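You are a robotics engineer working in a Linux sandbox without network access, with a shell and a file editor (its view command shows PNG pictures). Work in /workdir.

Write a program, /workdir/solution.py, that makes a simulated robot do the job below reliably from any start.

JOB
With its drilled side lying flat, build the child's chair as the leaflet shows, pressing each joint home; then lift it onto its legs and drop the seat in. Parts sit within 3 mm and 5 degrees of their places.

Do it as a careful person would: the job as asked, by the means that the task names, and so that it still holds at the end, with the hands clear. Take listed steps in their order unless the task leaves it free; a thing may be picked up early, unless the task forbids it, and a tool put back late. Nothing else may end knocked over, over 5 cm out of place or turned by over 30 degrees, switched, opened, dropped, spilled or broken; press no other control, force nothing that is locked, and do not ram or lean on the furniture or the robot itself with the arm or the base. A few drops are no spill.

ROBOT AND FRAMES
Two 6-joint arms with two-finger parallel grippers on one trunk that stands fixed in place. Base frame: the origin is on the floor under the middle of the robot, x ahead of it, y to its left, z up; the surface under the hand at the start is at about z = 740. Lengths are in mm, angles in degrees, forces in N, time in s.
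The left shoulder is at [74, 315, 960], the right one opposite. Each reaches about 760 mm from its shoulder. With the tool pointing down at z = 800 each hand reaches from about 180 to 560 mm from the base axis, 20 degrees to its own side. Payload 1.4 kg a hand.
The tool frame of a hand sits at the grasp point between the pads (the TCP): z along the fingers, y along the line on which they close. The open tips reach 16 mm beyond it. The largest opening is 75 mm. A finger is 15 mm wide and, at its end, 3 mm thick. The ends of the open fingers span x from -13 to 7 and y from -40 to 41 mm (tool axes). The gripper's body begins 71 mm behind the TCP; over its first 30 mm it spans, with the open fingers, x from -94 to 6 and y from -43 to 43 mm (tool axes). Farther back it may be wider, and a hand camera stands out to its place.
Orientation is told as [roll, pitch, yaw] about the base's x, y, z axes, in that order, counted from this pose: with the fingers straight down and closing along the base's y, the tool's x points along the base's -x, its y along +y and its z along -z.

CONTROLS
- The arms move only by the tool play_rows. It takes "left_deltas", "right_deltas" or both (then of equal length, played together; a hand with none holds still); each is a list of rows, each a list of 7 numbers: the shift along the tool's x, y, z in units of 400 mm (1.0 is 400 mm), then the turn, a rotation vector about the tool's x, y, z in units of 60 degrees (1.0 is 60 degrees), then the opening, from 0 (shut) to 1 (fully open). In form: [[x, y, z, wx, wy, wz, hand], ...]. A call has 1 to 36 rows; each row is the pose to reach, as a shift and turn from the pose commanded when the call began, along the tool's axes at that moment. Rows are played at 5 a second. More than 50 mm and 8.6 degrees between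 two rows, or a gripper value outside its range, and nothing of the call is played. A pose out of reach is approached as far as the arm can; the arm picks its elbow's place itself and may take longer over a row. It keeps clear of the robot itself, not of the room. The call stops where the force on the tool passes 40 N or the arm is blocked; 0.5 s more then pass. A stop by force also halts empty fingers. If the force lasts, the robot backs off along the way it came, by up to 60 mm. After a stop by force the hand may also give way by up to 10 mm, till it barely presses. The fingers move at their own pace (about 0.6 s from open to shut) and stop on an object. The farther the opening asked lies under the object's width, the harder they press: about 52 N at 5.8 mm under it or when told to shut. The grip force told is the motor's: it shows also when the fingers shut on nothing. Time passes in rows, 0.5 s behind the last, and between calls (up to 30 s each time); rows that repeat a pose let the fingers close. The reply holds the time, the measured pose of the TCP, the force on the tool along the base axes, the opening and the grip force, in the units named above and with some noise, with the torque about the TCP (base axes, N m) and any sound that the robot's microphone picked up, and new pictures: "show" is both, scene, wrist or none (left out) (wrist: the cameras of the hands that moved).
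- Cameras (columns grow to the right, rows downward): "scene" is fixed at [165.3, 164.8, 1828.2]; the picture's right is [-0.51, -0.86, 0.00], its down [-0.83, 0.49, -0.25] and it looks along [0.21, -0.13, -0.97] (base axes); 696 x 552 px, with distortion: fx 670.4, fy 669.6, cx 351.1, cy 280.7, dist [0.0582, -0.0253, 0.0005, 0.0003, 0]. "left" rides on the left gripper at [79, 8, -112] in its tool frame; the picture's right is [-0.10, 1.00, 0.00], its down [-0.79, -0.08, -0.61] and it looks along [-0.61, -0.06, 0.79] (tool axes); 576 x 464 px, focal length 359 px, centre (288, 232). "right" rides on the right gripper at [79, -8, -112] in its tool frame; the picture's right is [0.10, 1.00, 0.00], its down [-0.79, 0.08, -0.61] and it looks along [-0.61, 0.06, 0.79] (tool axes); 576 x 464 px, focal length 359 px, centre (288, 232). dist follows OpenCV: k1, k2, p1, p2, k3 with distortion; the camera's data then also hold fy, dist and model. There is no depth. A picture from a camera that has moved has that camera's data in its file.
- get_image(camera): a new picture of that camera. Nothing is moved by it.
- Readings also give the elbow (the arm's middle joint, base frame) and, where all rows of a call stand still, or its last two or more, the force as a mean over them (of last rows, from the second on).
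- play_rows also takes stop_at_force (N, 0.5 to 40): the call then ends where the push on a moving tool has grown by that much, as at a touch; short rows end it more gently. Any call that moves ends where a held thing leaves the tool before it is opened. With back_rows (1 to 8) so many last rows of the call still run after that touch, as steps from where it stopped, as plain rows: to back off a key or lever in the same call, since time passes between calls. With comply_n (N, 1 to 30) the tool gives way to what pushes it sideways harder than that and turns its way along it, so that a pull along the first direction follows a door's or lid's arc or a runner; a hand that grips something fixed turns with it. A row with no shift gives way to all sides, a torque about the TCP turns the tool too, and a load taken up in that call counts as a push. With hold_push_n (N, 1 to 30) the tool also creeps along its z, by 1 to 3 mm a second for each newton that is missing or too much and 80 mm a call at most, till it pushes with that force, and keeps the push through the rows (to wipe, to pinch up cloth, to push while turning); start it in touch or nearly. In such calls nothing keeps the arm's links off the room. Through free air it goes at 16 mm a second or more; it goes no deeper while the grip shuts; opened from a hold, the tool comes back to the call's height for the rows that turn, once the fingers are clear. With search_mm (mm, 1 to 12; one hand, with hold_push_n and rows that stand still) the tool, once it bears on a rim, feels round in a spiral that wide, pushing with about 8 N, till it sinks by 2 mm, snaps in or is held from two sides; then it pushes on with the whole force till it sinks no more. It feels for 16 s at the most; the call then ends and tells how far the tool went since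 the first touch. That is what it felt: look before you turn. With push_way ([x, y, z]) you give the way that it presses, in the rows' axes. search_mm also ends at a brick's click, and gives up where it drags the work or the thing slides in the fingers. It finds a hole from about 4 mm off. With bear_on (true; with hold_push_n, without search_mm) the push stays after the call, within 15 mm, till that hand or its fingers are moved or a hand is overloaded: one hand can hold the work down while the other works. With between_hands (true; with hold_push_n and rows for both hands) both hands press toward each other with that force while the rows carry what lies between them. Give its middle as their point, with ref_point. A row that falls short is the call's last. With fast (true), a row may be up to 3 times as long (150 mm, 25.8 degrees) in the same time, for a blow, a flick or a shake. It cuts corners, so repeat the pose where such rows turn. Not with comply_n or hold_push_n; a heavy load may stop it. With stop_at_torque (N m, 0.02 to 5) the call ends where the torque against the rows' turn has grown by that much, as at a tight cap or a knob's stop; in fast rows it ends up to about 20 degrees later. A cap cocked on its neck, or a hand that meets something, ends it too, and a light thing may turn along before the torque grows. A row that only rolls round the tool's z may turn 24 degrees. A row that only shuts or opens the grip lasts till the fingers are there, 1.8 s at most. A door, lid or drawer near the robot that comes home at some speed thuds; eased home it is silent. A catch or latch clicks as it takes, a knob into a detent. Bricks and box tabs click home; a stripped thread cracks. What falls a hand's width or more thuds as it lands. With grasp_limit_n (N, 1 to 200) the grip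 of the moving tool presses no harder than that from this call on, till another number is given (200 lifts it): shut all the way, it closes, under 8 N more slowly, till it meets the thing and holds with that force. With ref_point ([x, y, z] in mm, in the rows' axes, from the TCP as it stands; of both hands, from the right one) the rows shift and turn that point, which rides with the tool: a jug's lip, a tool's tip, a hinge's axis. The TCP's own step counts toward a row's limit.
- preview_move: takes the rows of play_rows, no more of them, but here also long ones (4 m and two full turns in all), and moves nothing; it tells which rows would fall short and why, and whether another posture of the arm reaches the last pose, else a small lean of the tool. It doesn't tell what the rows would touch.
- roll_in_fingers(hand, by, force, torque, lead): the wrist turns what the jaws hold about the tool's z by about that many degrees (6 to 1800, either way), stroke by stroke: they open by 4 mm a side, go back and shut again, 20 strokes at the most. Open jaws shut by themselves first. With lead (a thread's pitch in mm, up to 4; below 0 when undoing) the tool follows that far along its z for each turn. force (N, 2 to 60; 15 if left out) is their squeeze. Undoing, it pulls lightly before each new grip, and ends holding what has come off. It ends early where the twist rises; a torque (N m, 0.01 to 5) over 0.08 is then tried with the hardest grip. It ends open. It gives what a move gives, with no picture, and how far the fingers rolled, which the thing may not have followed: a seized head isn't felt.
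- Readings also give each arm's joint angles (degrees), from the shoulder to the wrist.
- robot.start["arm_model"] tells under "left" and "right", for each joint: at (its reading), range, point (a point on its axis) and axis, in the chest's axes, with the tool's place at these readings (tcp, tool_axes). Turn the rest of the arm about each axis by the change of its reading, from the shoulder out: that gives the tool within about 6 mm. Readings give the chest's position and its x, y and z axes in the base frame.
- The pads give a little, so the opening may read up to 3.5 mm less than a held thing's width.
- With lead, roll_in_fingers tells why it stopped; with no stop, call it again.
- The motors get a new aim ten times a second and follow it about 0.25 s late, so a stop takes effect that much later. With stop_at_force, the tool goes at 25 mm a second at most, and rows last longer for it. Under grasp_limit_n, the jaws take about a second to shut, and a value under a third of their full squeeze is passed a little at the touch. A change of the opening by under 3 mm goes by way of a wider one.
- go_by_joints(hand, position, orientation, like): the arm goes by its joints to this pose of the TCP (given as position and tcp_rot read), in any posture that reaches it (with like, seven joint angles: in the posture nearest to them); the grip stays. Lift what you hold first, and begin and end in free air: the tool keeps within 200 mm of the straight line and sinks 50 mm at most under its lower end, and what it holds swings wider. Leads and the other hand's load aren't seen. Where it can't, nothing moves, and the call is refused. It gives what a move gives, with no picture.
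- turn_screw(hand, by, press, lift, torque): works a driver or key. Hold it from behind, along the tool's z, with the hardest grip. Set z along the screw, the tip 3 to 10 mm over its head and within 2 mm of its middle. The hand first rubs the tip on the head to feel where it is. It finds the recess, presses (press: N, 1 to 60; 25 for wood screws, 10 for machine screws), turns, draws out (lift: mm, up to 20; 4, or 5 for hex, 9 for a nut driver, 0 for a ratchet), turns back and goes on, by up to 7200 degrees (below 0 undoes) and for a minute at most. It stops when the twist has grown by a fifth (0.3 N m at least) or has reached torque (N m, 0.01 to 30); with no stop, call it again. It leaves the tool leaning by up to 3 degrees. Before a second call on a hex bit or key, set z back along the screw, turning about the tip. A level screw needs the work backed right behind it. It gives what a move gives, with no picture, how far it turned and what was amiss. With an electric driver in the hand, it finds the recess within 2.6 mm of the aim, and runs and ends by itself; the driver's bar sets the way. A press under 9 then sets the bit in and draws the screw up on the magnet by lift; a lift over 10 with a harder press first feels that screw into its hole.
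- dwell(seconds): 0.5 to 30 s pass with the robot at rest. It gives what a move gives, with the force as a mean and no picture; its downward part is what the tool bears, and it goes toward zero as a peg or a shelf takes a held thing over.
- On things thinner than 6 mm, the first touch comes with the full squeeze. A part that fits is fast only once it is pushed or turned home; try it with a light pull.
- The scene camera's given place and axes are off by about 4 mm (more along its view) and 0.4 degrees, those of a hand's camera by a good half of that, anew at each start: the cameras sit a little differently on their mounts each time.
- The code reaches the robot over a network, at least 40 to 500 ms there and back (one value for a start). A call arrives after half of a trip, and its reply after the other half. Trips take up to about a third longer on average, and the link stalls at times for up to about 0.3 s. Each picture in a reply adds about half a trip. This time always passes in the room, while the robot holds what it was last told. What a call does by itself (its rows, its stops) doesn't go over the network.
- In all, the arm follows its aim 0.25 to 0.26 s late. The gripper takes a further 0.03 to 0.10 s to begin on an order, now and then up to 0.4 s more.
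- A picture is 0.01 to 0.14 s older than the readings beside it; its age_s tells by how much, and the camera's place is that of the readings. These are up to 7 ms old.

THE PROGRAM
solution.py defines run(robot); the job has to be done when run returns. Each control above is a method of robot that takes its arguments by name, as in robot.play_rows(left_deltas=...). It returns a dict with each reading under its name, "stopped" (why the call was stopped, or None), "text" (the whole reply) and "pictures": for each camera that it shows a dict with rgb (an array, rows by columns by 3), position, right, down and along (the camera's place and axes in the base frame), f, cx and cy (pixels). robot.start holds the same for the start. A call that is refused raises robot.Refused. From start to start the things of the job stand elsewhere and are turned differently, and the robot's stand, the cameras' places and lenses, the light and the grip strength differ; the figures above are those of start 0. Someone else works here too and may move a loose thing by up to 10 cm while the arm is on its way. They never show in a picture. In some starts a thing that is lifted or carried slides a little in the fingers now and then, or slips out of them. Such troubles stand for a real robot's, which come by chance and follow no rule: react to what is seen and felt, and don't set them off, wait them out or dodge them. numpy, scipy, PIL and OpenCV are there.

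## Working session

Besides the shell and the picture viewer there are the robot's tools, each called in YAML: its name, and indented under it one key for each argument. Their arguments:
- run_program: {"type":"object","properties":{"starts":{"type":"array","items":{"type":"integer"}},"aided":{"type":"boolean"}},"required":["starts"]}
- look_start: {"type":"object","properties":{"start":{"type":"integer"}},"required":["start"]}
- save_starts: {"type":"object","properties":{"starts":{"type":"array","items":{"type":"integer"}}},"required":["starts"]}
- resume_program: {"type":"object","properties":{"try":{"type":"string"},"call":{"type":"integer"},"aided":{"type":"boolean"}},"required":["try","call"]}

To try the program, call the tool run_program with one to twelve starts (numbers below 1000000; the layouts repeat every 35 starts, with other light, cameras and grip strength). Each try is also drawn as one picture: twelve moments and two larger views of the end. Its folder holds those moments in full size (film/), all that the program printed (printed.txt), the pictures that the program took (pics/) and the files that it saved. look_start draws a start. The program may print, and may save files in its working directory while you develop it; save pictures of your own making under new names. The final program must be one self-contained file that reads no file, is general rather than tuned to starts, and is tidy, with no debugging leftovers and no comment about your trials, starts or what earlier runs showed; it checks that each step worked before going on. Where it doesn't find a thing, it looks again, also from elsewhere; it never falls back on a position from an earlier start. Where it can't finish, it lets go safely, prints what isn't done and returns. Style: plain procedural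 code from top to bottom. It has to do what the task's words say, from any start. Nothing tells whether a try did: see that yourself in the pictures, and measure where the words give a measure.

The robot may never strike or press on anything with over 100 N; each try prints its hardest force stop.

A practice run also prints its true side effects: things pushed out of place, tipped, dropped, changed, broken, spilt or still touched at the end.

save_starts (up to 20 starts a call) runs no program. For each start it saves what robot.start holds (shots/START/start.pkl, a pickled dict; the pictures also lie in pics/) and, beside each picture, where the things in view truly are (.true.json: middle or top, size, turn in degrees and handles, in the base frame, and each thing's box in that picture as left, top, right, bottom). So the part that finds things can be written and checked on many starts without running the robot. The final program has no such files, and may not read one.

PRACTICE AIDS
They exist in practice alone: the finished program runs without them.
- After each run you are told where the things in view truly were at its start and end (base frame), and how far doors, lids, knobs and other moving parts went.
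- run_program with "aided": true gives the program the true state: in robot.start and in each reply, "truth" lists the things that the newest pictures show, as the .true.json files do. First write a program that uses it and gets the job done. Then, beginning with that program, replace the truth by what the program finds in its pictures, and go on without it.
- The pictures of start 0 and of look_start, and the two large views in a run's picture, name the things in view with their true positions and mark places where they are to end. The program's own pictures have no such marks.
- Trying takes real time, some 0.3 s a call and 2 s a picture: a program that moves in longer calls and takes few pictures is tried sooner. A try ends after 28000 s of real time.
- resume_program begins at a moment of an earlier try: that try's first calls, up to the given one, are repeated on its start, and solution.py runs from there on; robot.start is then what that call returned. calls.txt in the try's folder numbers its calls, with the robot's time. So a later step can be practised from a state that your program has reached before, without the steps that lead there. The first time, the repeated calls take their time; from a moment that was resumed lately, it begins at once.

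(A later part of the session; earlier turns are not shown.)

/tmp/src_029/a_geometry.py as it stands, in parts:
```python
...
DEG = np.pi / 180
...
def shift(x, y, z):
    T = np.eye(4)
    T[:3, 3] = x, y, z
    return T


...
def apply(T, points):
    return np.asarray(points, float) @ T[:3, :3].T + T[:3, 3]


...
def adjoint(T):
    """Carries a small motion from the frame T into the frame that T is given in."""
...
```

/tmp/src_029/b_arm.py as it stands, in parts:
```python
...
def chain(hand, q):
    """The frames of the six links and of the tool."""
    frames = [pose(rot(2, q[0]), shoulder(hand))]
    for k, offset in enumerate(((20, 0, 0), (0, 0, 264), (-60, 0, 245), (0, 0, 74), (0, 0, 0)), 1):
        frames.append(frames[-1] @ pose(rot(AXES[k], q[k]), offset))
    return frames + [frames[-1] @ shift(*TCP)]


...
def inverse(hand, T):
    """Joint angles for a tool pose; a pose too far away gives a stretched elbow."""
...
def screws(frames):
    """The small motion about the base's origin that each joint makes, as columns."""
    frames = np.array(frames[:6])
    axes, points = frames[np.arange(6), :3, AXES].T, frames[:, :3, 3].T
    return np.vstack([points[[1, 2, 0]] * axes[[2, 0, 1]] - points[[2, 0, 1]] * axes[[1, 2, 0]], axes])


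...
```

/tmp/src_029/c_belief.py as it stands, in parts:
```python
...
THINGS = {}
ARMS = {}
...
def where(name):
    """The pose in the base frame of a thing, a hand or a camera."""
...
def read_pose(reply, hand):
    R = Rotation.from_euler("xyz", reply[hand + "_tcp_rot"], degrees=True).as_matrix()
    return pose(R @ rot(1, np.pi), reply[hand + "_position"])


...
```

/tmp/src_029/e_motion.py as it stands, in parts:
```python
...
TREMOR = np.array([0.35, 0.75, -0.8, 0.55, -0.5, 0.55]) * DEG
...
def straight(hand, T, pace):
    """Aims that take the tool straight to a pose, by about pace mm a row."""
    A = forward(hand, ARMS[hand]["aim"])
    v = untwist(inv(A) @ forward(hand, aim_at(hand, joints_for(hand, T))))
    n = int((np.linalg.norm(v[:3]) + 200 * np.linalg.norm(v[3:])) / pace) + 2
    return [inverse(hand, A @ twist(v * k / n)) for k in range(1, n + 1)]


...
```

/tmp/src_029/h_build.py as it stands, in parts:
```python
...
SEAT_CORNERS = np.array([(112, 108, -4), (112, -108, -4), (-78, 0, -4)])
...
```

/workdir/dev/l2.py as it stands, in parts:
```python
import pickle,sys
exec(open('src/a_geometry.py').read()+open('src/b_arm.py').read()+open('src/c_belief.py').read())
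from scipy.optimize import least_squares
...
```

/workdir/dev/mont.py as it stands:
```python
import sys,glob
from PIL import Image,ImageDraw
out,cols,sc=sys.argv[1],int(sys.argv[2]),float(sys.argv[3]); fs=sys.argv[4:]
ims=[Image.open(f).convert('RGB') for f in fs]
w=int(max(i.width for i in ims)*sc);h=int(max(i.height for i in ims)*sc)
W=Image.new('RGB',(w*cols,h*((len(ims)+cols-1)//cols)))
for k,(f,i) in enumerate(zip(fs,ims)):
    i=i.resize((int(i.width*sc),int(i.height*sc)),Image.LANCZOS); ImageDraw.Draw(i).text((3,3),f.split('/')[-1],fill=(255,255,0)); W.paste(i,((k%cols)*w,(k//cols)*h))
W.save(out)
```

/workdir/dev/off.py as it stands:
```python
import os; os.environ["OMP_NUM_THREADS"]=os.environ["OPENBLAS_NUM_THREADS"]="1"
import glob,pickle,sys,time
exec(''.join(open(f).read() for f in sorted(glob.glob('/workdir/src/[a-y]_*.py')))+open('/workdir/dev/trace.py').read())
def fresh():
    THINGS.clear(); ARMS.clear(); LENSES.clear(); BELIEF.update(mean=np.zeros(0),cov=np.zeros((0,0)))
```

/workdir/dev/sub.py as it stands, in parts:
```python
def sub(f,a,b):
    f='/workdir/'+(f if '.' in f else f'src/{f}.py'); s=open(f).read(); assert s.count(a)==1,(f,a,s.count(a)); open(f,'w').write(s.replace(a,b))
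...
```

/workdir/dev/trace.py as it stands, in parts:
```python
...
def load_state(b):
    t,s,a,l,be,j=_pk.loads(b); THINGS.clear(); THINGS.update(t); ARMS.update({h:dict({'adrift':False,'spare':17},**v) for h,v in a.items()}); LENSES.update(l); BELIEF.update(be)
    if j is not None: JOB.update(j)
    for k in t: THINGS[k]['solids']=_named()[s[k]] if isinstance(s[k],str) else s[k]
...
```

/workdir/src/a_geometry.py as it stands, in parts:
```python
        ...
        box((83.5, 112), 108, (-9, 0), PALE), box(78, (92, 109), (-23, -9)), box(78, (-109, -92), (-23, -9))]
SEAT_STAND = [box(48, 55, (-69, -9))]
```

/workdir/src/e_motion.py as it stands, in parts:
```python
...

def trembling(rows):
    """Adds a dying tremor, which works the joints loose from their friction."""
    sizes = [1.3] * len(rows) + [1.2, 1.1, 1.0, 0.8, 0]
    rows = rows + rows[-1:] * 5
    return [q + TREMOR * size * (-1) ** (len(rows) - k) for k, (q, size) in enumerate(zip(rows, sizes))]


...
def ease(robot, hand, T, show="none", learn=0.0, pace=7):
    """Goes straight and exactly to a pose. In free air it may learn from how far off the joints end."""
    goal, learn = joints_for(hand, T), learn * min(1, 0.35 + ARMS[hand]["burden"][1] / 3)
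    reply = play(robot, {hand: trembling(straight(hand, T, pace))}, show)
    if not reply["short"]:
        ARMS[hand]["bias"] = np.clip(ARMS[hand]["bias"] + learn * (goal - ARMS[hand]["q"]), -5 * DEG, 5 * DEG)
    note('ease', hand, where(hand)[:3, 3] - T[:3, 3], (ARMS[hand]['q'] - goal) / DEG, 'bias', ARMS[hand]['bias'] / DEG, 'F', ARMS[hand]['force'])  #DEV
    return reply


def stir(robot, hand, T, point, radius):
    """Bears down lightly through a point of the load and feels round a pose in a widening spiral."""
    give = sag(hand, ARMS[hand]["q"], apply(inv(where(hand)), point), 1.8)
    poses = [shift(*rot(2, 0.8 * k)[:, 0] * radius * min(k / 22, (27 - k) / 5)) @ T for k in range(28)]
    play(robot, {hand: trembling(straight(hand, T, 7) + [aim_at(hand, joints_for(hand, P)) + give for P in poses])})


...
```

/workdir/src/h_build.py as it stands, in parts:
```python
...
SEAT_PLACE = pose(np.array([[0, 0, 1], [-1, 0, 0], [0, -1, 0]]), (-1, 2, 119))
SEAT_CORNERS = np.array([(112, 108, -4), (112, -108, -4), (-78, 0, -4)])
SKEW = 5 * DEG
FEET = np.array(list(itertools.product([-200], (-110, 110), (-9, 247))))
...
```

```bash
cd /workdir && cat > /tmp/q.py <<'E'
exec(open('/workdir/dev/off.py').read())
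R=sys.argv[1]; a,b=int(sys.argv[2]),int(sys.argv[3]); h=sys.argv[4]
st,log=pickle.load(open(f'/workdir/runs/{R}/log.pkl','rb'))
for i in range(a-1,b):
    r=log[i][2]
    if h+'_position' not in r: continue
    print(i+1,log[i][0],len(log[i][1].get(h+'_deltas',[])),r['time'],r[h+'_position'],(inverse(h,read_pose(r,h))/DEG).round(),r.get(h+'_finger_gap'),r.get(h+'_grip_force'),r.get(h+'_force'),r.get(h+'_ft_torque'),[(t['centre'],t['yaw'],t['tilt']) for t in r.get('truth',[]) or [] if sys.argv[5] in t['name']],r['stopped'])
E
python3 /tmp/q.py 029_start100 478 486 right 'left side'; python3 /tmp/q.py 029_start76 12 17 right 'left side'; python3 /tmp/q.py 029_start70 488 497 right 'drop-in';  python3 /tmp/q.py 029_start73 506 513 right 'drop-in'; ls runs/029_start100/v2[23]*
```

```text
478 play_rows 23 1559.9 [351.9, -162.9, 1037.1] [ 11.   4.  91.  81. -12. 101.] 52.8 0.1 [-1.0, -0.4, -1.0] [0.01, -0.02, 0.04] [([380.0, -120.0, 749.0], -90.0, 0)] None
479 play_rows 8 1562.8 [352.1, -160.5, 1025.4] [ 12.   4.  94.  78. -12. 102.] 52.8 0.0 [-1.7, 0.7, 0.6] [-0.03, 0.02, -0.03] [([380.0, -120.0, 749.0], -90.0, 0)] None
480 play_rows 12 1566.1 [352.0, -152.8, 988.4] [ 13.   3. 102.  69. -12. 104.] 52.8 0.1 [-3.7, -0.8, -1.9] [-0.02, 0.01, -0.02] [([380.0, -120.0, 749.0], -90.0, 0)] None
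481 play_rows 2 1567.3 [352.1, -152.4, 988.8] [ 13.   3. 102.  69. -12. 104.] 35.6 50.2 [-1.3, 0.4, 1.1] [-0.04, -0.23, -0.1] [([380.0, -120.0, 749.0], -90.0, 0)] None
482 play_rows 15 1571.0 [356.8, -150.9, 1030.9] [ 13.   4.  92.  77. -12. 103.] 35.6 50.1 [-1.1, 0.1, -9.2] [0.03, 0.16, -0.03] [([387.0, -123.0, 775.0], -90.0, 1)] None
483 play_rows 22 1581.6 [352.6, -244.5, 1157.2] [ -9. -11.  84.  79. -21.  80.] 35.6 50.4 [-0.5, 0.1, -7.1] [-0.15, 0.73, -0.11] [([493.0, -196.0, 943.0], -87.0, 28)] None
484 play_rows 36 1586.2 [382.0, -74.1, 1344.3] [ 11.  -5.  79.  14. -52.  84.] 0.0 38.6 [0.2, 0.8, 0.9] [0.1, 0.02, 0.07] [([476.0, 89.0, 749.0], -22.0, 0)] stopped in row 20 (right hand): the held thing left the tool; the commanded pose is now the measured one
485 go_by_joints 0 1587.1 [353.2, -79.6, 1405.1] [ 11.  -7.  76.   3. -52.  85.] 0.0 38.8 [1.5, -0.3, 2.8] [-0.1, 0.06, 0.04] [([476.0, 89.0, 749.0], -22.0, 0)] None
486 play_rows 2 1588.4 [352.0, -80.2, 1407.6] [ 11.  -7.  77.   2. -52.  85.] 11.9 0.0 [1.3, 0.7, 2.2] [-0.03, 0.04, 0.03] [([476.0, 89.0, 749.0], -22.0, 0)] None
12 play_rows 12 88.5 [448.3, -21.1, 760.0] [ 39.  63.  58.  57.  -2. -50.] 52.9 0.2 [2.6, 2.3, -0.5] [0.0, -0.02, -0.04] [([479.0, -2.0, 749.0], -89.0, 0)] None
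13 play_rows 2 90.4 [447.6, -20.5, 759.3] [ 39.  63.  58.  56.  -2. -51.] 35.6 58.0 [-1.4, -1.4, 0.9] [0.04, -0.03, 0.02] [([478.0, -2.0, 749.0], -89.0, 0)] None
14 play_rows 9 93.0 [447.3, -20.9, 794.3] [ 39.  61.  55.  63.  -2. -50.] 35.6 57.9 [-0.8, -0.4, -3.7] [0.02, -0.1, 0.02] [([478.0, -2.0, 783.0], -89.0, 0)] None
15 play_rows 14 96.8 [360.2, -26.8, 800.7] [ 46.  43.  87.  48.  -2. -43.] 0.0 44.0 [-0.7, 0.7, -0.1] [0.0, 0.0, -0.04] [([412.0, -4.0, 749.0], -90.0, 0)] stopped in row 13 (right hand): the held thing left the tool; the commanded pose is now the measured one
16 go_by_joints 0 98.0 [360.7, -27.3, 802.2] [ 46.  43.  87.  48.  -2. -43.] 0.0 44.1 [1.2, 0.7, -1.7] [-0.02, -0.02, -0.02] [([412.0, -4.0, 749.0], -90.0, 0)] None
17 play_rows 23 103.4 [185.1, -514.5, 1184.6] [-60. -25.  85.  70.  -0.  -0.] 0.0 44.5 [0.4, 0.3, -1.7] [-0.07, -0.02, 0.01] [([412.0, -4.0, 749.0], -90.0, 0)] None
488 play_rows 27 1730.0 [424.2, -334.8, 833.0] [-30.  35. 151. -66. -46.  74.] 25.8 0.0 [-0.9, 0.0, 2.1] [0.0, 0.05, -0.01] [([576.0, -280.0, 797.0], -90.0, 0)] None
489 play_rows 10 1733.1 [444.4, -326.9, 824.1] [-26.  40. 147. -68. -44.  77.] 25.8 0.0 [0.4, -0.4, 0.4] [0.04, 0.05, -0.04] [([576.0, -280.0, 797.0], -90.0, 0)] None
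490 play_rows 10 1736.0 [468.5, -318.1, 814.7] [-23.  43. 143. -68. -40.  79.] 25.8 0.0 [1.4, -1.7, -3.0] [0.03, 0.09, 0.05] [([576.0, -280.0, 797.0], -90.0, 0)] None
491 play_rows 2 1737.5 [483.7, -322.1, 848.4] [-23.  42. 141. -74. -42.  81.] 8.8 52.7 [1.7, -0.7, 3.5] [0.38, -0.68, 0.03] [([587.0, -277.0, 808.0], -86.0, 15)] None
492 play_rows 32 1744.6 [484.4, -322.5, 975.4] [-23.  10. 140. -41. -41.  81.] 8.8 51.0 [-0.4, 0.0, -4.1] [-0.16, 0.25, -0.02] [([586.0, -280.0, 926.0], -87.0, 17)] None
493 play_rows 36 1753.9 [411.9, 121.7, 1216.4] [48.  7. 94. -7.  8. 84.] 8.8 51.8 [1.2, 0.3, -1.3] [-0.02, 0.2, -0.02] [([500.0, 194.0, 1179.0], -66.0, 11)] stopped in row 36 (right hand): the arm was blocked; the commanded pose is now the measured one
494 go_by_joints 0 1755.0 [412.6, 120.7, 1215.6] [48.  7. 94. -7.  8. 84.] 8.8 51.2 [3.6, 4.9, 0.4] [-0.3, 0.28, -0.04] [([500.0, 194.0, 1177.0], -66.0, 11)] None
495 play_rows 28 1761.2 [322.2, 200.9, 996.6] [ 61.  33. 123. -68.  12.  92.] 8.8 52.5 [0.1, -0.8, -1.4] [-0.36, 0.21, 0.03] [([399.0, 288.0, 970.0], -58.0, 1)] None
496 play_rows 0 1766.1 [322.1, 200.9, 996.4] [ 61.  33. 123. -68.  12.  92.] 8.8 51.9 [0.2, 0.7, -2.2] [-0.28, 0.19, -0.02] [([399.0, 288.0, 970.0], -57.0, 1)] None
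497 play_rows 14 1770.3 [331.0, 221.2, 978.1] [ 65.  40. 116. -69.  22.  92.] 8.8 51.6 [1.4, 2.9, -5.1] [-0.25, 0.29, 0.09] [([416.0, 299.0, 952.0], -64.0, 0)] None
506 play_rows 8 1866.2 [377.9, 40.3, 968.0] [ 69.  44. 107. -67.  80. -89.] 8.8 55.0 [0.0, -4.4, -1.5] [0.03, 0.39, 0.04] [([522.0, 8.0, 951.0], -140.0, 1)] None
507 play_rows 6 1868.4 [378.3, 38.6, 998.8] [ 68.  39. 107. -61.  80. -89.] 8.8 55.4 [-0.1, 1.1, -3.8] [0.11, 0.35, 0.06] [([522.0, 7.0, 981.0], -140.0, 1)] None
508 play_rows 0 1873.0 [378.3, 38.6, 998.9] [ 68.  39. 107. -61.  80. -89.] 8.8 55.5 [0.1, 0.2, -3.0] [0.11, 0.35, 0.0] [([522.0, 7.0, 981.0], -140.0, 1)] None
509 play_rows 36 1882.5 [600.0, -163.7, 1355.0] [ 13.  15.  83. -35. -20. -99.] 8.8 55.2 [1.6, 0.9, -0.6] [-0.19, 0.17, -0.06] [([728.0, -100.0, 1365.0], -96.0, 26)] stopped in row 36 (right hand): the arm was blocked; the commanded pose is now the measured one
510 go_by_joints 0 1883.9 [599.9, -163.3, 1355.3] [ 13.  15.  83. -35. -20. -99.] 8.8 54.8 [1.3, 1.0, -2.2] [-0.21, 0.4, 0.03] [([728.0, -101.0, 1365.0], -96.0, 26)] None
511 play_rows 36 1892.1 [568.2, -413.3, 889.5] [ -28.   44.  120.  -58.  -68. -103.] 8.8 54.6 [0.6, 0.3, -2.1] [-0.19, 0.33, -0.08] [([676.0, -334.0, 848.0], -85.0, 10)] None
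512 play_rows 1 1893.2 [568.1, -413.4, 889.4] [ -28.   44.  120.  -58.  -68. -102.] 8.8 54.9 [-0.5, -0.2, -2.1] [-0.24, 0.36, -0.04] [([676.0, -334.0, 848.0], -85.0, 10)] None
513 play_rows 10 1897.0 [563.4, -410.4, 868.2] [ -27.   48.  122.  -65.  -66. -101.] 8.8 54.9 [1.5, -0.1, -7.1] [-0.22, 0.21, 0.01] [([673.0, -335.0, 825.0], -87.0, 10)] None
runs/029_start100/v220_right.jpg
runs/029_start100/v221_left.jpg
runs/029_start100/v222_right.jpg
runs/029_start100/v223_left.jpg
runs/029_start100/v224_right.jpg
runs/029_start100/v225_left.jpg
runs/029_start100/v226_right.jpg
runs/029_start100/v227_right.jpg
runs/029_start100/v228_right.jpg
runs/029_start100/v229_right.jpg
runs/029_start100/v230_right.jpg
runs/029_start100/v231_right.jpg
runs/029_start100/v232_right.jpg
runs/029_start100/v233_right.jpg
runs/029_start100/v234_right.jpg
runs/029_start100/v235_right.jpg
runs/029_start100/v236_right.jpg
runs/029_start100/v237_right.jpg
runs/029_start100/v238_scene.jpg
runs/029_start100/v239_left.jpg
```

```bash
cd /workdir && grep -v -E " ease |cand" runs/029_start101/notes.txt | sed -n '/STEP fit_rail (4/,/CHECKPOINT fit_rail/p' | cut -c1-230;  grep -v -E " ease |cand" runs/029_start74/notes.txt | sed -n '/STEP fit_rail (5/,/CHECKPOINT fit_rail/p' | cut -c1-230
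```

```text
[889s c264] STEP fit_rail (4,)
[889s c264] plan rail 4 right 2.84 17 [ 0.71  0.   -0.71] [0. 0. 0.] [-13.  35. 107.  25. -42. 113.] [-36.  33. 127. -16. -26. -31.]
[898s c265]   view 134 right 4 
[900s c266]   view 135 right 4 
[900s c266] doubt [0.84 0.43 0.24]
[905s c268] grasped rail 4 17.5 |-
[908s c269]   view 136 right 2 
[908s c269] lifted |- [ 426.27 -505.71  811.86] [ 1.3 -1.  -2.2] (array([ 0.59,  0.  , -0.17]), np.float64(1.026432))
[918s c271]   view 137 right 4 
[927s c272]   view 138 left 7 rail 4:0.99
[930s c273]   view 139 right 4 
[930s c274]   view 140 left 7 rail 4:0.99
[930s c274] look [2.1  0.49 0.35] [0.35 0.55 0.28] |- |lower T[418, -162, 749] y-90 t0 d[ 8.8 -2.9  0.1]
[933s c275]   view 141 right 5 
[933s c276]   view 142 left 7 rail 4:1.00
[933s c276] look [-1.02  0.68  0.02] [0.3  0.47 0.25] |- |lower T[418, -162, 749] y-90 t0 d[ 8.9 -3.   0.1]
[936s c277]   view 143 right 5 
[936s c278]   view 144 left 7 rail 4:1.00
[936s c278] look [ 0.24 -0.72  0.36] [0.27 0.42 0.24] |- |lower T[418, -162, 749] y-90 t0 d[ 8.9 -2.9  0.1]
[939s c279] entered [-1.43 -0.07  9.2 ] |-
[942s c280] entered [ 0.19 -0.33 -1.47] |-
[945s c282]   view 145 right 6 rail 4:0.35
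[945s c282] left {'snap': False, 'pop': False} [ 0.    0.    0.    0.    0.   59.69] |- |lower T[418, -162, 749] y-90 t0 d[ 9.  -3.3  0.1]
[945s c282] SETBACK fit_rail (4,) rail 4 is not where it was
[945s c282] CHECKPOINT setback
[949s c283] REVIEW ['lower']
[959s c286]   view 146 scene 16 rail 3:0.65
[966s c287]   view 147 right 7 rail 2:0.38
[981s c288]   view 148 right 14 rail 4:0.42
[981s c288] found again lower True [ 425.98 -164.78  749.05] [ 426.02 -164.77  749.  ] |lower T[418, -162, 749] y-90 t0 d[ 8.  -2.8 -0. ]
[981s c289]   view 149 scene 14 
[981s c289] placed [np.float64(1.0)] |rail 4 T[503, -257, 869] y150 t0 d[ 8.4 -3.  -0.5] |lower T[418, -162, 749] y-90 t0 d[ 8.  -2.7 -0. ]
[981s c289] plan rail 4 right 0.6 17 [ 0.5   0.   -0.87] [  0.   0. 102.] [  1.  32.  68.  66. -25. -55.] [ 6. 23. 82. 47.  3.  4.]
[989s c290]   view 150 right 10 rail 0:0.69
[993s c291]   view 151 right 10 lower:0.67
[993s c291] doubt [0.42 0.83 0.4 ]
[997s c293] grasped rail 4 17.3 |rail 4 T[504, -257, 869] y150 t0 d[ 7.3 -3.3  0.1]
[1005s c295]   view 152 right 5 rail 4:1.00
[1005s c295] twisted [-0.   -0.49  7.02 -0.04 -0.44 -0.19] |rail 4 T[503, -258, 875] y90 t0 d[ 9.  -2.6  0.1] |lower T[418, -162, 749] y-90 t0 d[ 8.4 -2.7  0.1]
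[1011s c297]    >> heard: snap
[1011s c297] press 12 [ 2.11 -0.25 11.19] [ 510.2  -260.29  968.48]
[1016s c300]   view 153 right 5 
[1016s c300] left {'snap': True, 'pop': False} [ 0.04 -0.03  0.04  0.    0.   -0.04] |rail 4 T[504, -257, 868] y90 t0 d[ 7.7 -3.2  0.2] |lower T[418, -162, 749] y-90 t0 d[ 8.3 -2.5  0.1]
[1016s c300] CHECKPOINT fit_rail
[768s c238] STEP fit_rail (5,)
[768s c238] plan rail 5 right 2.66 17 [ 0.71  0.   -0.71] [0. 0. 0.] [  29.   43.   91.   27.   43. -112.] [-44.  28. 137. -24. -28. -32.]
[787s c241]   view 133 right 4 
[789s c242]   view 134 right 4 
[789s c242] doubt [0.64 0.18 0.19]
[794s c244] grasped rail 5 17.5 |-
[796s c245]   view 135 right 2 
[796s c245] lifted |- [ 380.23 -515.    811.35] [ 0.6  0.9 -2.8] (array([ 1.48, -0.  ,  0.81]), np.float64(1.026432))
[808s c247]   view 136 right 3 
[814s c248]   view 137 left 8 rail 5:0.93
[816s c249]   view 138 right 3 upper:0.22
[816s c250]   view 139 left 6 upper:0.67
[816s c250] look [0.42 0.91 0.22] [1.34 2.19 1.72] |- |lower T[395, -99, 749] y-89 t0 d[-0.7  3.4  0.1]
[819s c251]   view 140 right 3 upper:0.25
[819s c252]   view 141 left 6 upper:0.64
[819s c252] look [-0.69 -1.32 -0.85] [1.23 2.12 1.7 ] |- |lower T[395, -99, 749] y-89 t0 d[-0.8  3.4  0.1]
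[821s c253]   view 142 right 3 
[821s c254]   view 143 left 5 upper:0.68
[821s c254] look [ 0.04 -0.38 -1.55] [1.19 2.08 1.68] |- |lower T[395, -99, 749] y-89 t0 d[-0.8  3.5  0.1]
[824s c255] entered [ 1.12 -0.76 10.68] |-
[827s c256] entered [ 0.84 -0.66 -2.63] |-
[830s c258]   view 144 right 6 lower:0.42 upper:0.17 rail 5:0.46
[830s c258] left {'snap': False, 'pop': False} [  0.     0.     0.     0.     0.   -45.19] |- |lower T[395, -99, 749] y-89 t0 d[-0.8  3.3  0.1]
[830s c258] SETBACK fit_rail (5,) rail 5 is not where it was
[830s c258] CHECKPOINT setback
[834s c259] REVIEW ['lower']
[846s c262]   view 145 scene 17 
[852s c263]   view 146 right 10 rail 2:0.21
[865s c264]   view 147 right 10 
[865s c264] found again lower True [393.61 -96.33 749.13] [393.73 -96.12 749.01] |lower T[395, -99, 749] y-89 t0 d[-1.3  2.9  0. ]
[865s c265]   view 148 scene 15 
[865s c265] placed [np.float64(0.82)] |rail 5 T[564, -180, 869] y54 t7 d[-1.4  2.7 -0.4] |lower T[395, -99, 749] y-89 t0 d[-1.3  2.8  0. ]
[865s c265] plan rail 5 right 0.9 17 [ 0.64  0.   -0.77] [  0.   0. 102.] [24. 40. 57. 57. 40. 51.] [14. 25. 82. 30.  9. 12.]
[871s c266]   view 149 right 2 
[874s c267]   view 150 right 2 
[874s c267] doubt [1.52 0.94 0.44]
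[880s c270] grasped rail 5 17.5 |rail 5 T[564, -180, 869] y54 t7 d[ 0.4  1.9 -0.2]
[887s c272]   view 151 right 2 rail 5:1.00
[887s c272] twisted [ 1.86  2.33  5.85 -0.1  -0.41  0.13] |rail 5 T[565, -192, 874] y91 t0 d[ 1.6  4.3 -0.1] |lower T[395, -99, 749] y-89 t0 d[0.2 2.  0. ]
[892s c274]    >> heard: snap
[892s c274] press 12 [-2.82 -0.36  7.64] [ 562.67 -189.45  965.54]
[897s c277]   view 152 right 3 
[897s c277] left {'snap': True, 'pop': False} [ 0.01  0.02  0.05  0.02 -0.01 -0.44] |rail 5 T[565, -192, 868] y91 t0 d[0.2 3.4 0.1] |lower T[395, -99, 749] y-89 t0 d[0.3 2.9 0.1]
[897s c277] CHECKPOINT fit_rail
```

```bash
cd /workdir && R=runs/029_start74; python3 dev/mont.py v/m.png 2 0.7 $R/v137_left.jpg $R/v141_left.jpg $R/v140_right.jpg $R/v144_right.jpg
```

```text
(no output)
```

View /workdir/v/m.png

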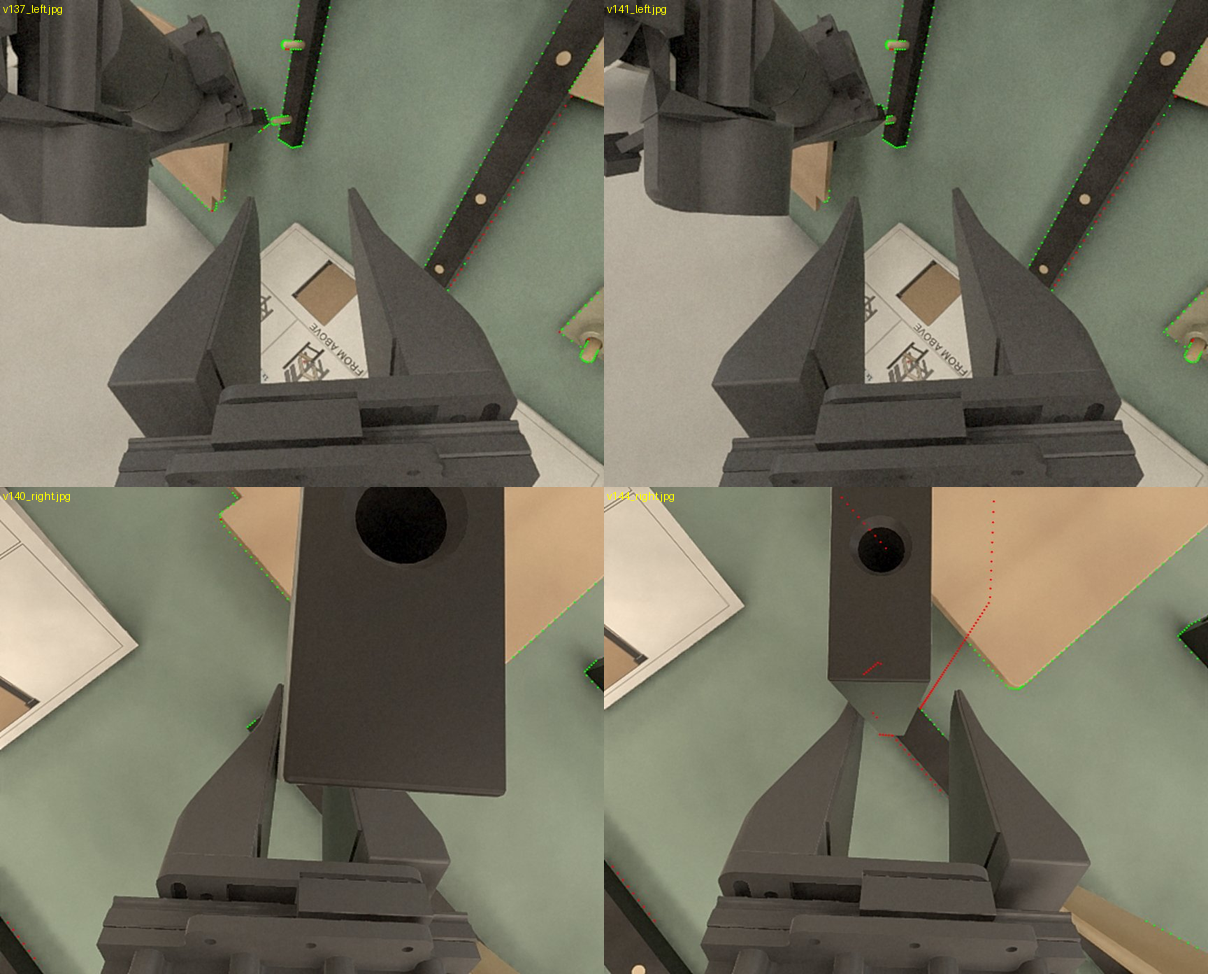

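```bash
cd /workdir && for d in runs/0[12]*_start*; do grep -H -A4 -E "SETBACK.*slipped" $d/notes.txt 2>/dev/null | grep -v -E "view|cand" >/dev/null && grep -v -E " ease |view|cand" $d/notes.txt | grep -A5 -E "SETBACK.*slipped" | grep -E "SETBACK.*slipped|found again" | cut -c1-150 | sed "s|^|$(basename $d) |"; done | tail -60; ls runs | wc -l
```

```text
027_start80 [1605s c434] SETBACK fit_upper () upper has slipped out of the fingers
027_start80 [1629s c439] found again upper True [515.   114.25 943.08] [508.27 147.4  748.98] |upper T[506, 150, 749] y-87 t0 d[ 2.3 -2.6 -0. ]
027_start84 [504s c140] SETBACK fit_rail (1,) rail 1 has slipped out of the fingers
027_start84 [521s c145] found again rail 1 True [ 325.97 -394.08  857.57] [ 320.11 -299.89  758.  ] |rail 1 T[315, -297, 758] y-82 t90 d[ 5.1 -2.9  0. ]
027_start94 [458s c128] SETBACK fit_rail (0,) rail 0 has slipped out of the fingers
027_start94 [476s c133] found again rail 0 True [ 290.83 -203.95  799.65] [ 291.64 -205.85  758.  ] |rail 0 T[289, -209, 758] y-93 t90 d[ 2.6  3.2 -0. ]
028_start65 [516s c148] SETBACK fit_rail (1,) rail 1 has slipped out of the fingers
028_start65 [534s c153] found again rail 1 True [ 356.07 -267.11  845.4 ] [ 370.34 -273.72  758.  ] |rail 1 T[374, -275, 758] y-77 t90 d[-3.7  1.3  0. ]
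029_start100 [1586s c484] SETBACK stand_up () lower has slipped out of the fingers
029_start100 [1609s c491] found again lower False [ 526.13  135.82 1362.28] [ 714.41  142.15 1362.29] |lower T[476, 89, 749] y-22 t0 d[238.4  53.1 613.3]
029_start100 [1623s c493] found again lower False [ 526.13  135.82 1362.28] [ 714.36  141.25 1362.29] |lower T[476, 89, 749] y-22 t0 d[238.4  52.3 613.3]
029_start100 [1637s c495] found again lower False [ 526.13  135.82 1362.28] [ 713.23  141.71 1362.29] |lower T[476, 89, 749] y-22 t0 d[237.2  52.7 613.3]
029_start71 [645s c193] SETBACK fit_rail (3,) rail 3 has slipped out of the fingers
029_start71 [661s c198] found again rail 3 True [ 314.23 -359.28  788.87] [ 312.06 -358.26  749.  ] |rail 3 T[313, -352, 749] y-90 t90 d[-0.9 -6.3 -0. ]
029_start76 [97s c15] SETBACK lay_out_side () lower has slipped out of the fingers
029_start76 [122s c20] found again lower True [394.12 -14.49 790.61] [412.56  -9.22 748.99] |lower T[412, -4, 749] y-90 t0 d[ 0.6 -5.2 -0. ]
029_start99 [729s c203] SETBACK fit_rail (3,) rail 3 has slipped out of the fingers
029_start99 [747s c209] found again rail 3 True [ 339.21 -260.84  796.33] [ 342.1  -261.19  749.  ] |rail 3 T[351, -256, 749] y-91 t90 d[-8.9 -5.2  0. ]
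108
```

```bash
cd /workdir && python3 -c "import scipy; print(scipy.__version__)"; cat dev/sub.py; cat > /tmp/e.py <<'E'
exec(open('/workdir/dev/sub.py').read())
sub('e_motion','''def trembling(rows):
    """Adds a dying tremor, which works the joints loose from their friction."""
    sizes = [1.3] * len(rows) + [1.2, 1.1, 1.0, 0.8, 0]
    rows = rows + rows[-1:] * 5
    return [q + TREMOR * size * (-1) ** (len(rows) - k) for k, (q, size) in enumerate(zip(rows, sizes))]
''','''def tremor(hand):
    """How far each joint trembles. With the seat in hand, their signs are those that shake its corners least."""
    if ARMS[hand]["holds"] != "seat":
        return TREMOR
    motions = screws(chain(hand, ARMS[hand]["q"]))
    shakes = np.array([(adjoint(shift(*-point)) @ motions)[:3] for point in apply(where("seat"), SEAT_CORNERS)])
    return min(TREMOR * list(itertools.product([1], *[(1, -1)] * 5)), key=lambda angles: np.square(shakes @ angles).sum())


def trembling(hand, rows):
    """Adds a dying tremor, which works the joints loose from their friction."""
    sizes, angles = [1.3] * len(rows) + [1.2, 1.1, 1.0, 0.8, 0], tremor(hand)
    rows = rows + rows[-1:] * 5
    return [q + angles * size * (-1) ** (len(rows) - k) for k, (q, size) in enumerate(zip(rows, sizes))]
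''')
sub('e_motion','trembling(straight(hand, T, pace))','trembling(hand, straight(hand, T, pace))')
sub('e_motion','trembling(straight(hand, T, 7) +','trembling(hand, straight(hand, T, 7) +')
sub('h_build','SEAT_CORNERS = np.array([(112, 108, -4), (112, -108, -4), (-78, 0, -4)])\n','')
sub('a_geometry','SEAT_STAND = ','SEAT_CORNERS = np.array([(112, 108, -4), (112, -108, -4), (-78, 0, -4)])\nSEAT_STAND = ')
E
python3 /tmp/e.py; cat > /tmp/q.py <<'E'
exec(open('/workdir/dev/off.py').read())
import glob,re
for d in sorted(glob.glob('/workdir/runs/02[7-9]_*')):
    txt=open(d+'/notes.txt').read()
    o=[]
    for m in list(re.finditer(r'c(\d+)\] CHECKPOINT seat (lined up|down)',txt))[-2:]:
        load_state(open(f'{d}/state{int(m[1]):04d}.pkl','rb').read())
        h=THINGS['seat']['parent']; q=ARMS[h]['q']; S=screws(chain(h,q))
        P=apply(where('seat'),SEAT_CORNERS)
        M=np.array([where('lower')[:3,:3].T@(S[:3]+np.cross(S[3:].T,p).T)*1.3 for p in P])
        o+=[''.join('+-'[int(x<0)] for x in tremor(h)),(M@tremor(h)).ravel().round(1)]
    if o: print(d[-12:],*o,(M@TREMOR)[2].round(1))
E
python3 /tmp/q.py
```

```text
1.16.1
def sub(f,a,b):
    f='/workdir/'+(f if '.' in f else f'src/{f}.py'); s=open(f).read(); assert s.count(a)==1,(f,a,s.count(a)); open(f,'w').write(s.replace(a,b))
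def between(f,a,b,new):
    f='/workdir/'+(f if '.' in f else f'src/{f}.py'); s=open(f).read(); assert s.count(a)==1,(f,a,s.count(a)); i=s.index(a); j=s.index(b,i+1) if b else len(s); open(f,'w').write(s[:i]+new+s[j:])
/027_start80 ++--+- [ 0.9  2.6 -2.5  0.5  3.3 -2.5 -0.7  3.  -3.1] ++--+- [ 0.3  2.8 -2.2 -0.1  3.5 -2.2 -1.2  3.2 -2.8] [-5.3  6.1 -6.2]
/027_start82 ++--+- [-0.1  1.  -3.2 -0.   1.8 -3.3 -1.   1.4 -3.9] ++--+- [ 0.3  0.6 -3.   0.6  1.4 -3.  -0.9  1.  -3.8] [-5.2  1.6 -9.1]
/027_start84 ++--+- [-0.1  1.3 -3.5 -0.2  2.  -3.6 -0.9  1.6 -4.1] ++--+- [ 0.2  0.8 -3.4  0.4  1.5 -3.4 -0.8  1.1 -4.1] [-4.8  1.8 -8.5]
/027_start86 ++--+- [-0.4  0.1 -3.7 -0.3  0.9 -3.8 -0.9  0.5 -4.4] ++--+- [-0.  -0.3 -3.4  0.3  0.5 -3.4 -0.7  0.1 -4.1] [-4.5 -3.  -8.3]
/027_start88 ++--+- [ 0.6  3.8 -0.4 -0.3  4.5 -0.4 -0.7  4.2 -1. ] ++--+- [ 0.2  3.8 -0.3 -0.7  4.5 -0.3 -1.   4.1 -0.9] [-5.3  7.3 -4.7]
/027_start89 ++--+- [ 0.7 -0.4 -3.7  1.1  0.3 -3.7 -0.1  0.  -4.3] ++--+- [-0.1  0.1 -3.5  0.2  0.8 -3.5 -0.9  0.4 -4.2] [-4.6 -2.6 -8. ]
/027_start91 +-++-+ [-0.1  3.6 -4.  -0.1 -0.5 -3.7  0.5  1.8 -0.2] ++--+- [ 0.6  0.2 -3.6  0.7  0.9 -3.6 -0.4  0.5 -4.2] [-4.3 -1.7 -8.1]
/027_start92 ++--+- [ 0.2  3.2 -1.1 -0.4  4.  -1.  -1.1  3.7 -1.8] ++--+- [-0.3  3.3 -0.7 -0.9  4.1 -0.7 -1.5  3.7 -1.4] [-5.4  7.5 -5.3]
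/027_start93 ++--+- [ 1.6  3.4 -0.4  0.6  4.2 -0.4 -0.5  3.9 -1.1] [-6.5  8.2 -4.8]
/027_start94 ++--+- [ 1.3  0.7 -3.7  1.5  1.4 -3.7  0.   1.1 -4.3] ++--+- [ 0.7  0.9 -3.6  0.9  1.6 -3.6 -0.6  1.2 -4.2] [-4.9  0.4 -8. ]
/028_start60 ++--+- [ 0.5  3.4 -0.3 -0.3  4.3 -0.3 -1.1  3.9 -1. ] ++--+- [ 0.   3.7  0.2 -0.7  4.5  0.2 -1.4  4.1 -0.5] [-6.1  7.3 -5.3]
/028_start61 ++--+- [-0.6  3.4 -1.6 -0.9  4.1 -1.7 -1.7  3.7 -2.2] ++--+- [ 0.1  2.9 -2.1 -0.1  3.5 -2.1 -1.4  3.2 -2.7] [-5.6  6.  -6.4]
/028_start62 ++--+- [ 2.1 -0.5 -3.8  2.3  0.2 -3.9 -0.  -0.2 -4.4] ++--+- [ 2.  -0.8 -3.7  2.7 -0.2 -3.7 -0.3 -0.5 -4.3] [-5.3  2.2 -7.8]
/028_start63 ++--+- [ 1.3  3.4  0.   0.2  4.3 -0.1 -0.8  3.8 -0.8] ++--+- [ 2.3  2.8 -0.7  1.2  3.8 -0.7 -0.3  3.3 -1.5] [-7.1  7.6 -6.3]
/028_start64 ++--+- [-0.6  3.9 -0.2 -1.2  4.6 -0.2 -1.9  4.2 -0.8] ++--+- [ 0.8  3.1 -1.7  0.2  3.8 -1.6 -1.1  3.5 -2.3] [-5.6  7.3 -5.1]
/028_start67 ++--+- [ 0.5  2.8 -1.7  0.1  3.6 -1.7 -1.2  3.3 -2.4] ++--+- [-0.1  3.3 -1.  -0.5  4.  -1.1 -1.6  3.6 -1.8] [-5.9  6.8 -5.8]
/028_start68 ++--+- [-0.7  3.2 -1.2 -1.1  4.  -1.1 -1.7  3.7 -1.8] ++--+- [-1.3  3.6 -0.5 -1.6  4.4 -0.5 -2.2  4.  -1.2] [-5.4  6.8 -5.7]
/028_start69 ++--+- [ 0.2  2.9 -2.3 -0.1  3.6 -2.2 -1.   3.3 -2.8] ++--+- [-0.3  3.1 -1.9 -0.7  3.7 -1.9 -1.4  3.4 -2.5] [-5.   6.  -5.9]
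029_start101 ++--+- [ 1.5  1.7 -3.2  1.2  2.3 -3.2 -0.1  2.1 -3.8] ++--+- [ 1.5  1.8 -3.6  1.3  2.3 -3.6 -0.2  2.1 -4. ] [-4.7  4.9 -7.2]
/029_start70 ++--+- [ 2.7 -2.1 -3.2  3.3 -1.2 -3.3  0.4 -1.7 -4. ] ++--+- [ 2.6 -2.6 -3.3  3.7 -1.8 -3.3  0.2 -2.  -4. ] [-5.4  1.3 -8.3]
/029_start71 ++--+- [ 0.9  1.9 -2.7  0.6  2.7 -2.6 -0.5  2.3 -3.4] ++--+- [ 0.9  2.  -3.   0.6  2.7 -3.  -0.6  2.4 -3.5] [-5.   5.4 -7.3]
/029_start72 ++--+- [ 2.2 -1.1 -3.4  2.6 -0.3 -3.5  0.1 -0.8 -4.2] ++--+- [ 2.3 -1.7 -3.6  3.2 -1.  -3.6 -0.  -1.2 -4.3] [-5.5  1.9 -8.3]
/029_start73 ++--+- [-1.4  3.9  0.3 -1.8  4.6  0.2 -1.6  4.2 -0.4] ++--+- [-0.4  3.5 -0.3 -0.9  4.3 -0.2 -1.   3.9 -1. ] [-4.1  8.  -5.4]
/029_start74 ++--+- [ 1.1  1.4 -2.8  0.8  2.3 -2.8 -0.3  1.9 -3.5] ++--+- [ 1.   1.6 -3.   0.8  2.3 -3.  -0.4  2.  -3.7] [-4.8  5.2 -7.8]
/029_start75 ++--+- [ 0.9  1.8 -2.9  0.6  2.6 -2.8 -0.5  2.2 -3.5] ++--+- [ 0.9  1.9 -3.1  0.6  2.6 -3.1 -0.6  2.3 -3.6] [-4.8  5.3 -7.2]
/029_start76 ++--+- [-0.1  3.2 -1.2 -0.5  4.  -1.1 -1.5  3.6 -1.9] ++--+- [-0.1  3.6 -0.8 -0.4  4.2 -0.8 -1.7  4.  -1.4] [-6.1  7.1 -4.9]
/029_start99 ++--+- [ 0.4  1.3 -3.6  0.3  2.  -3.6 -0.6  1.6 -4.2] ++--+- [ 1.6  0.3 -4.1  1.9  0.9 -4.1  0.1  0.7 -4.6] [-4.8  0.1 -8.2]
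```

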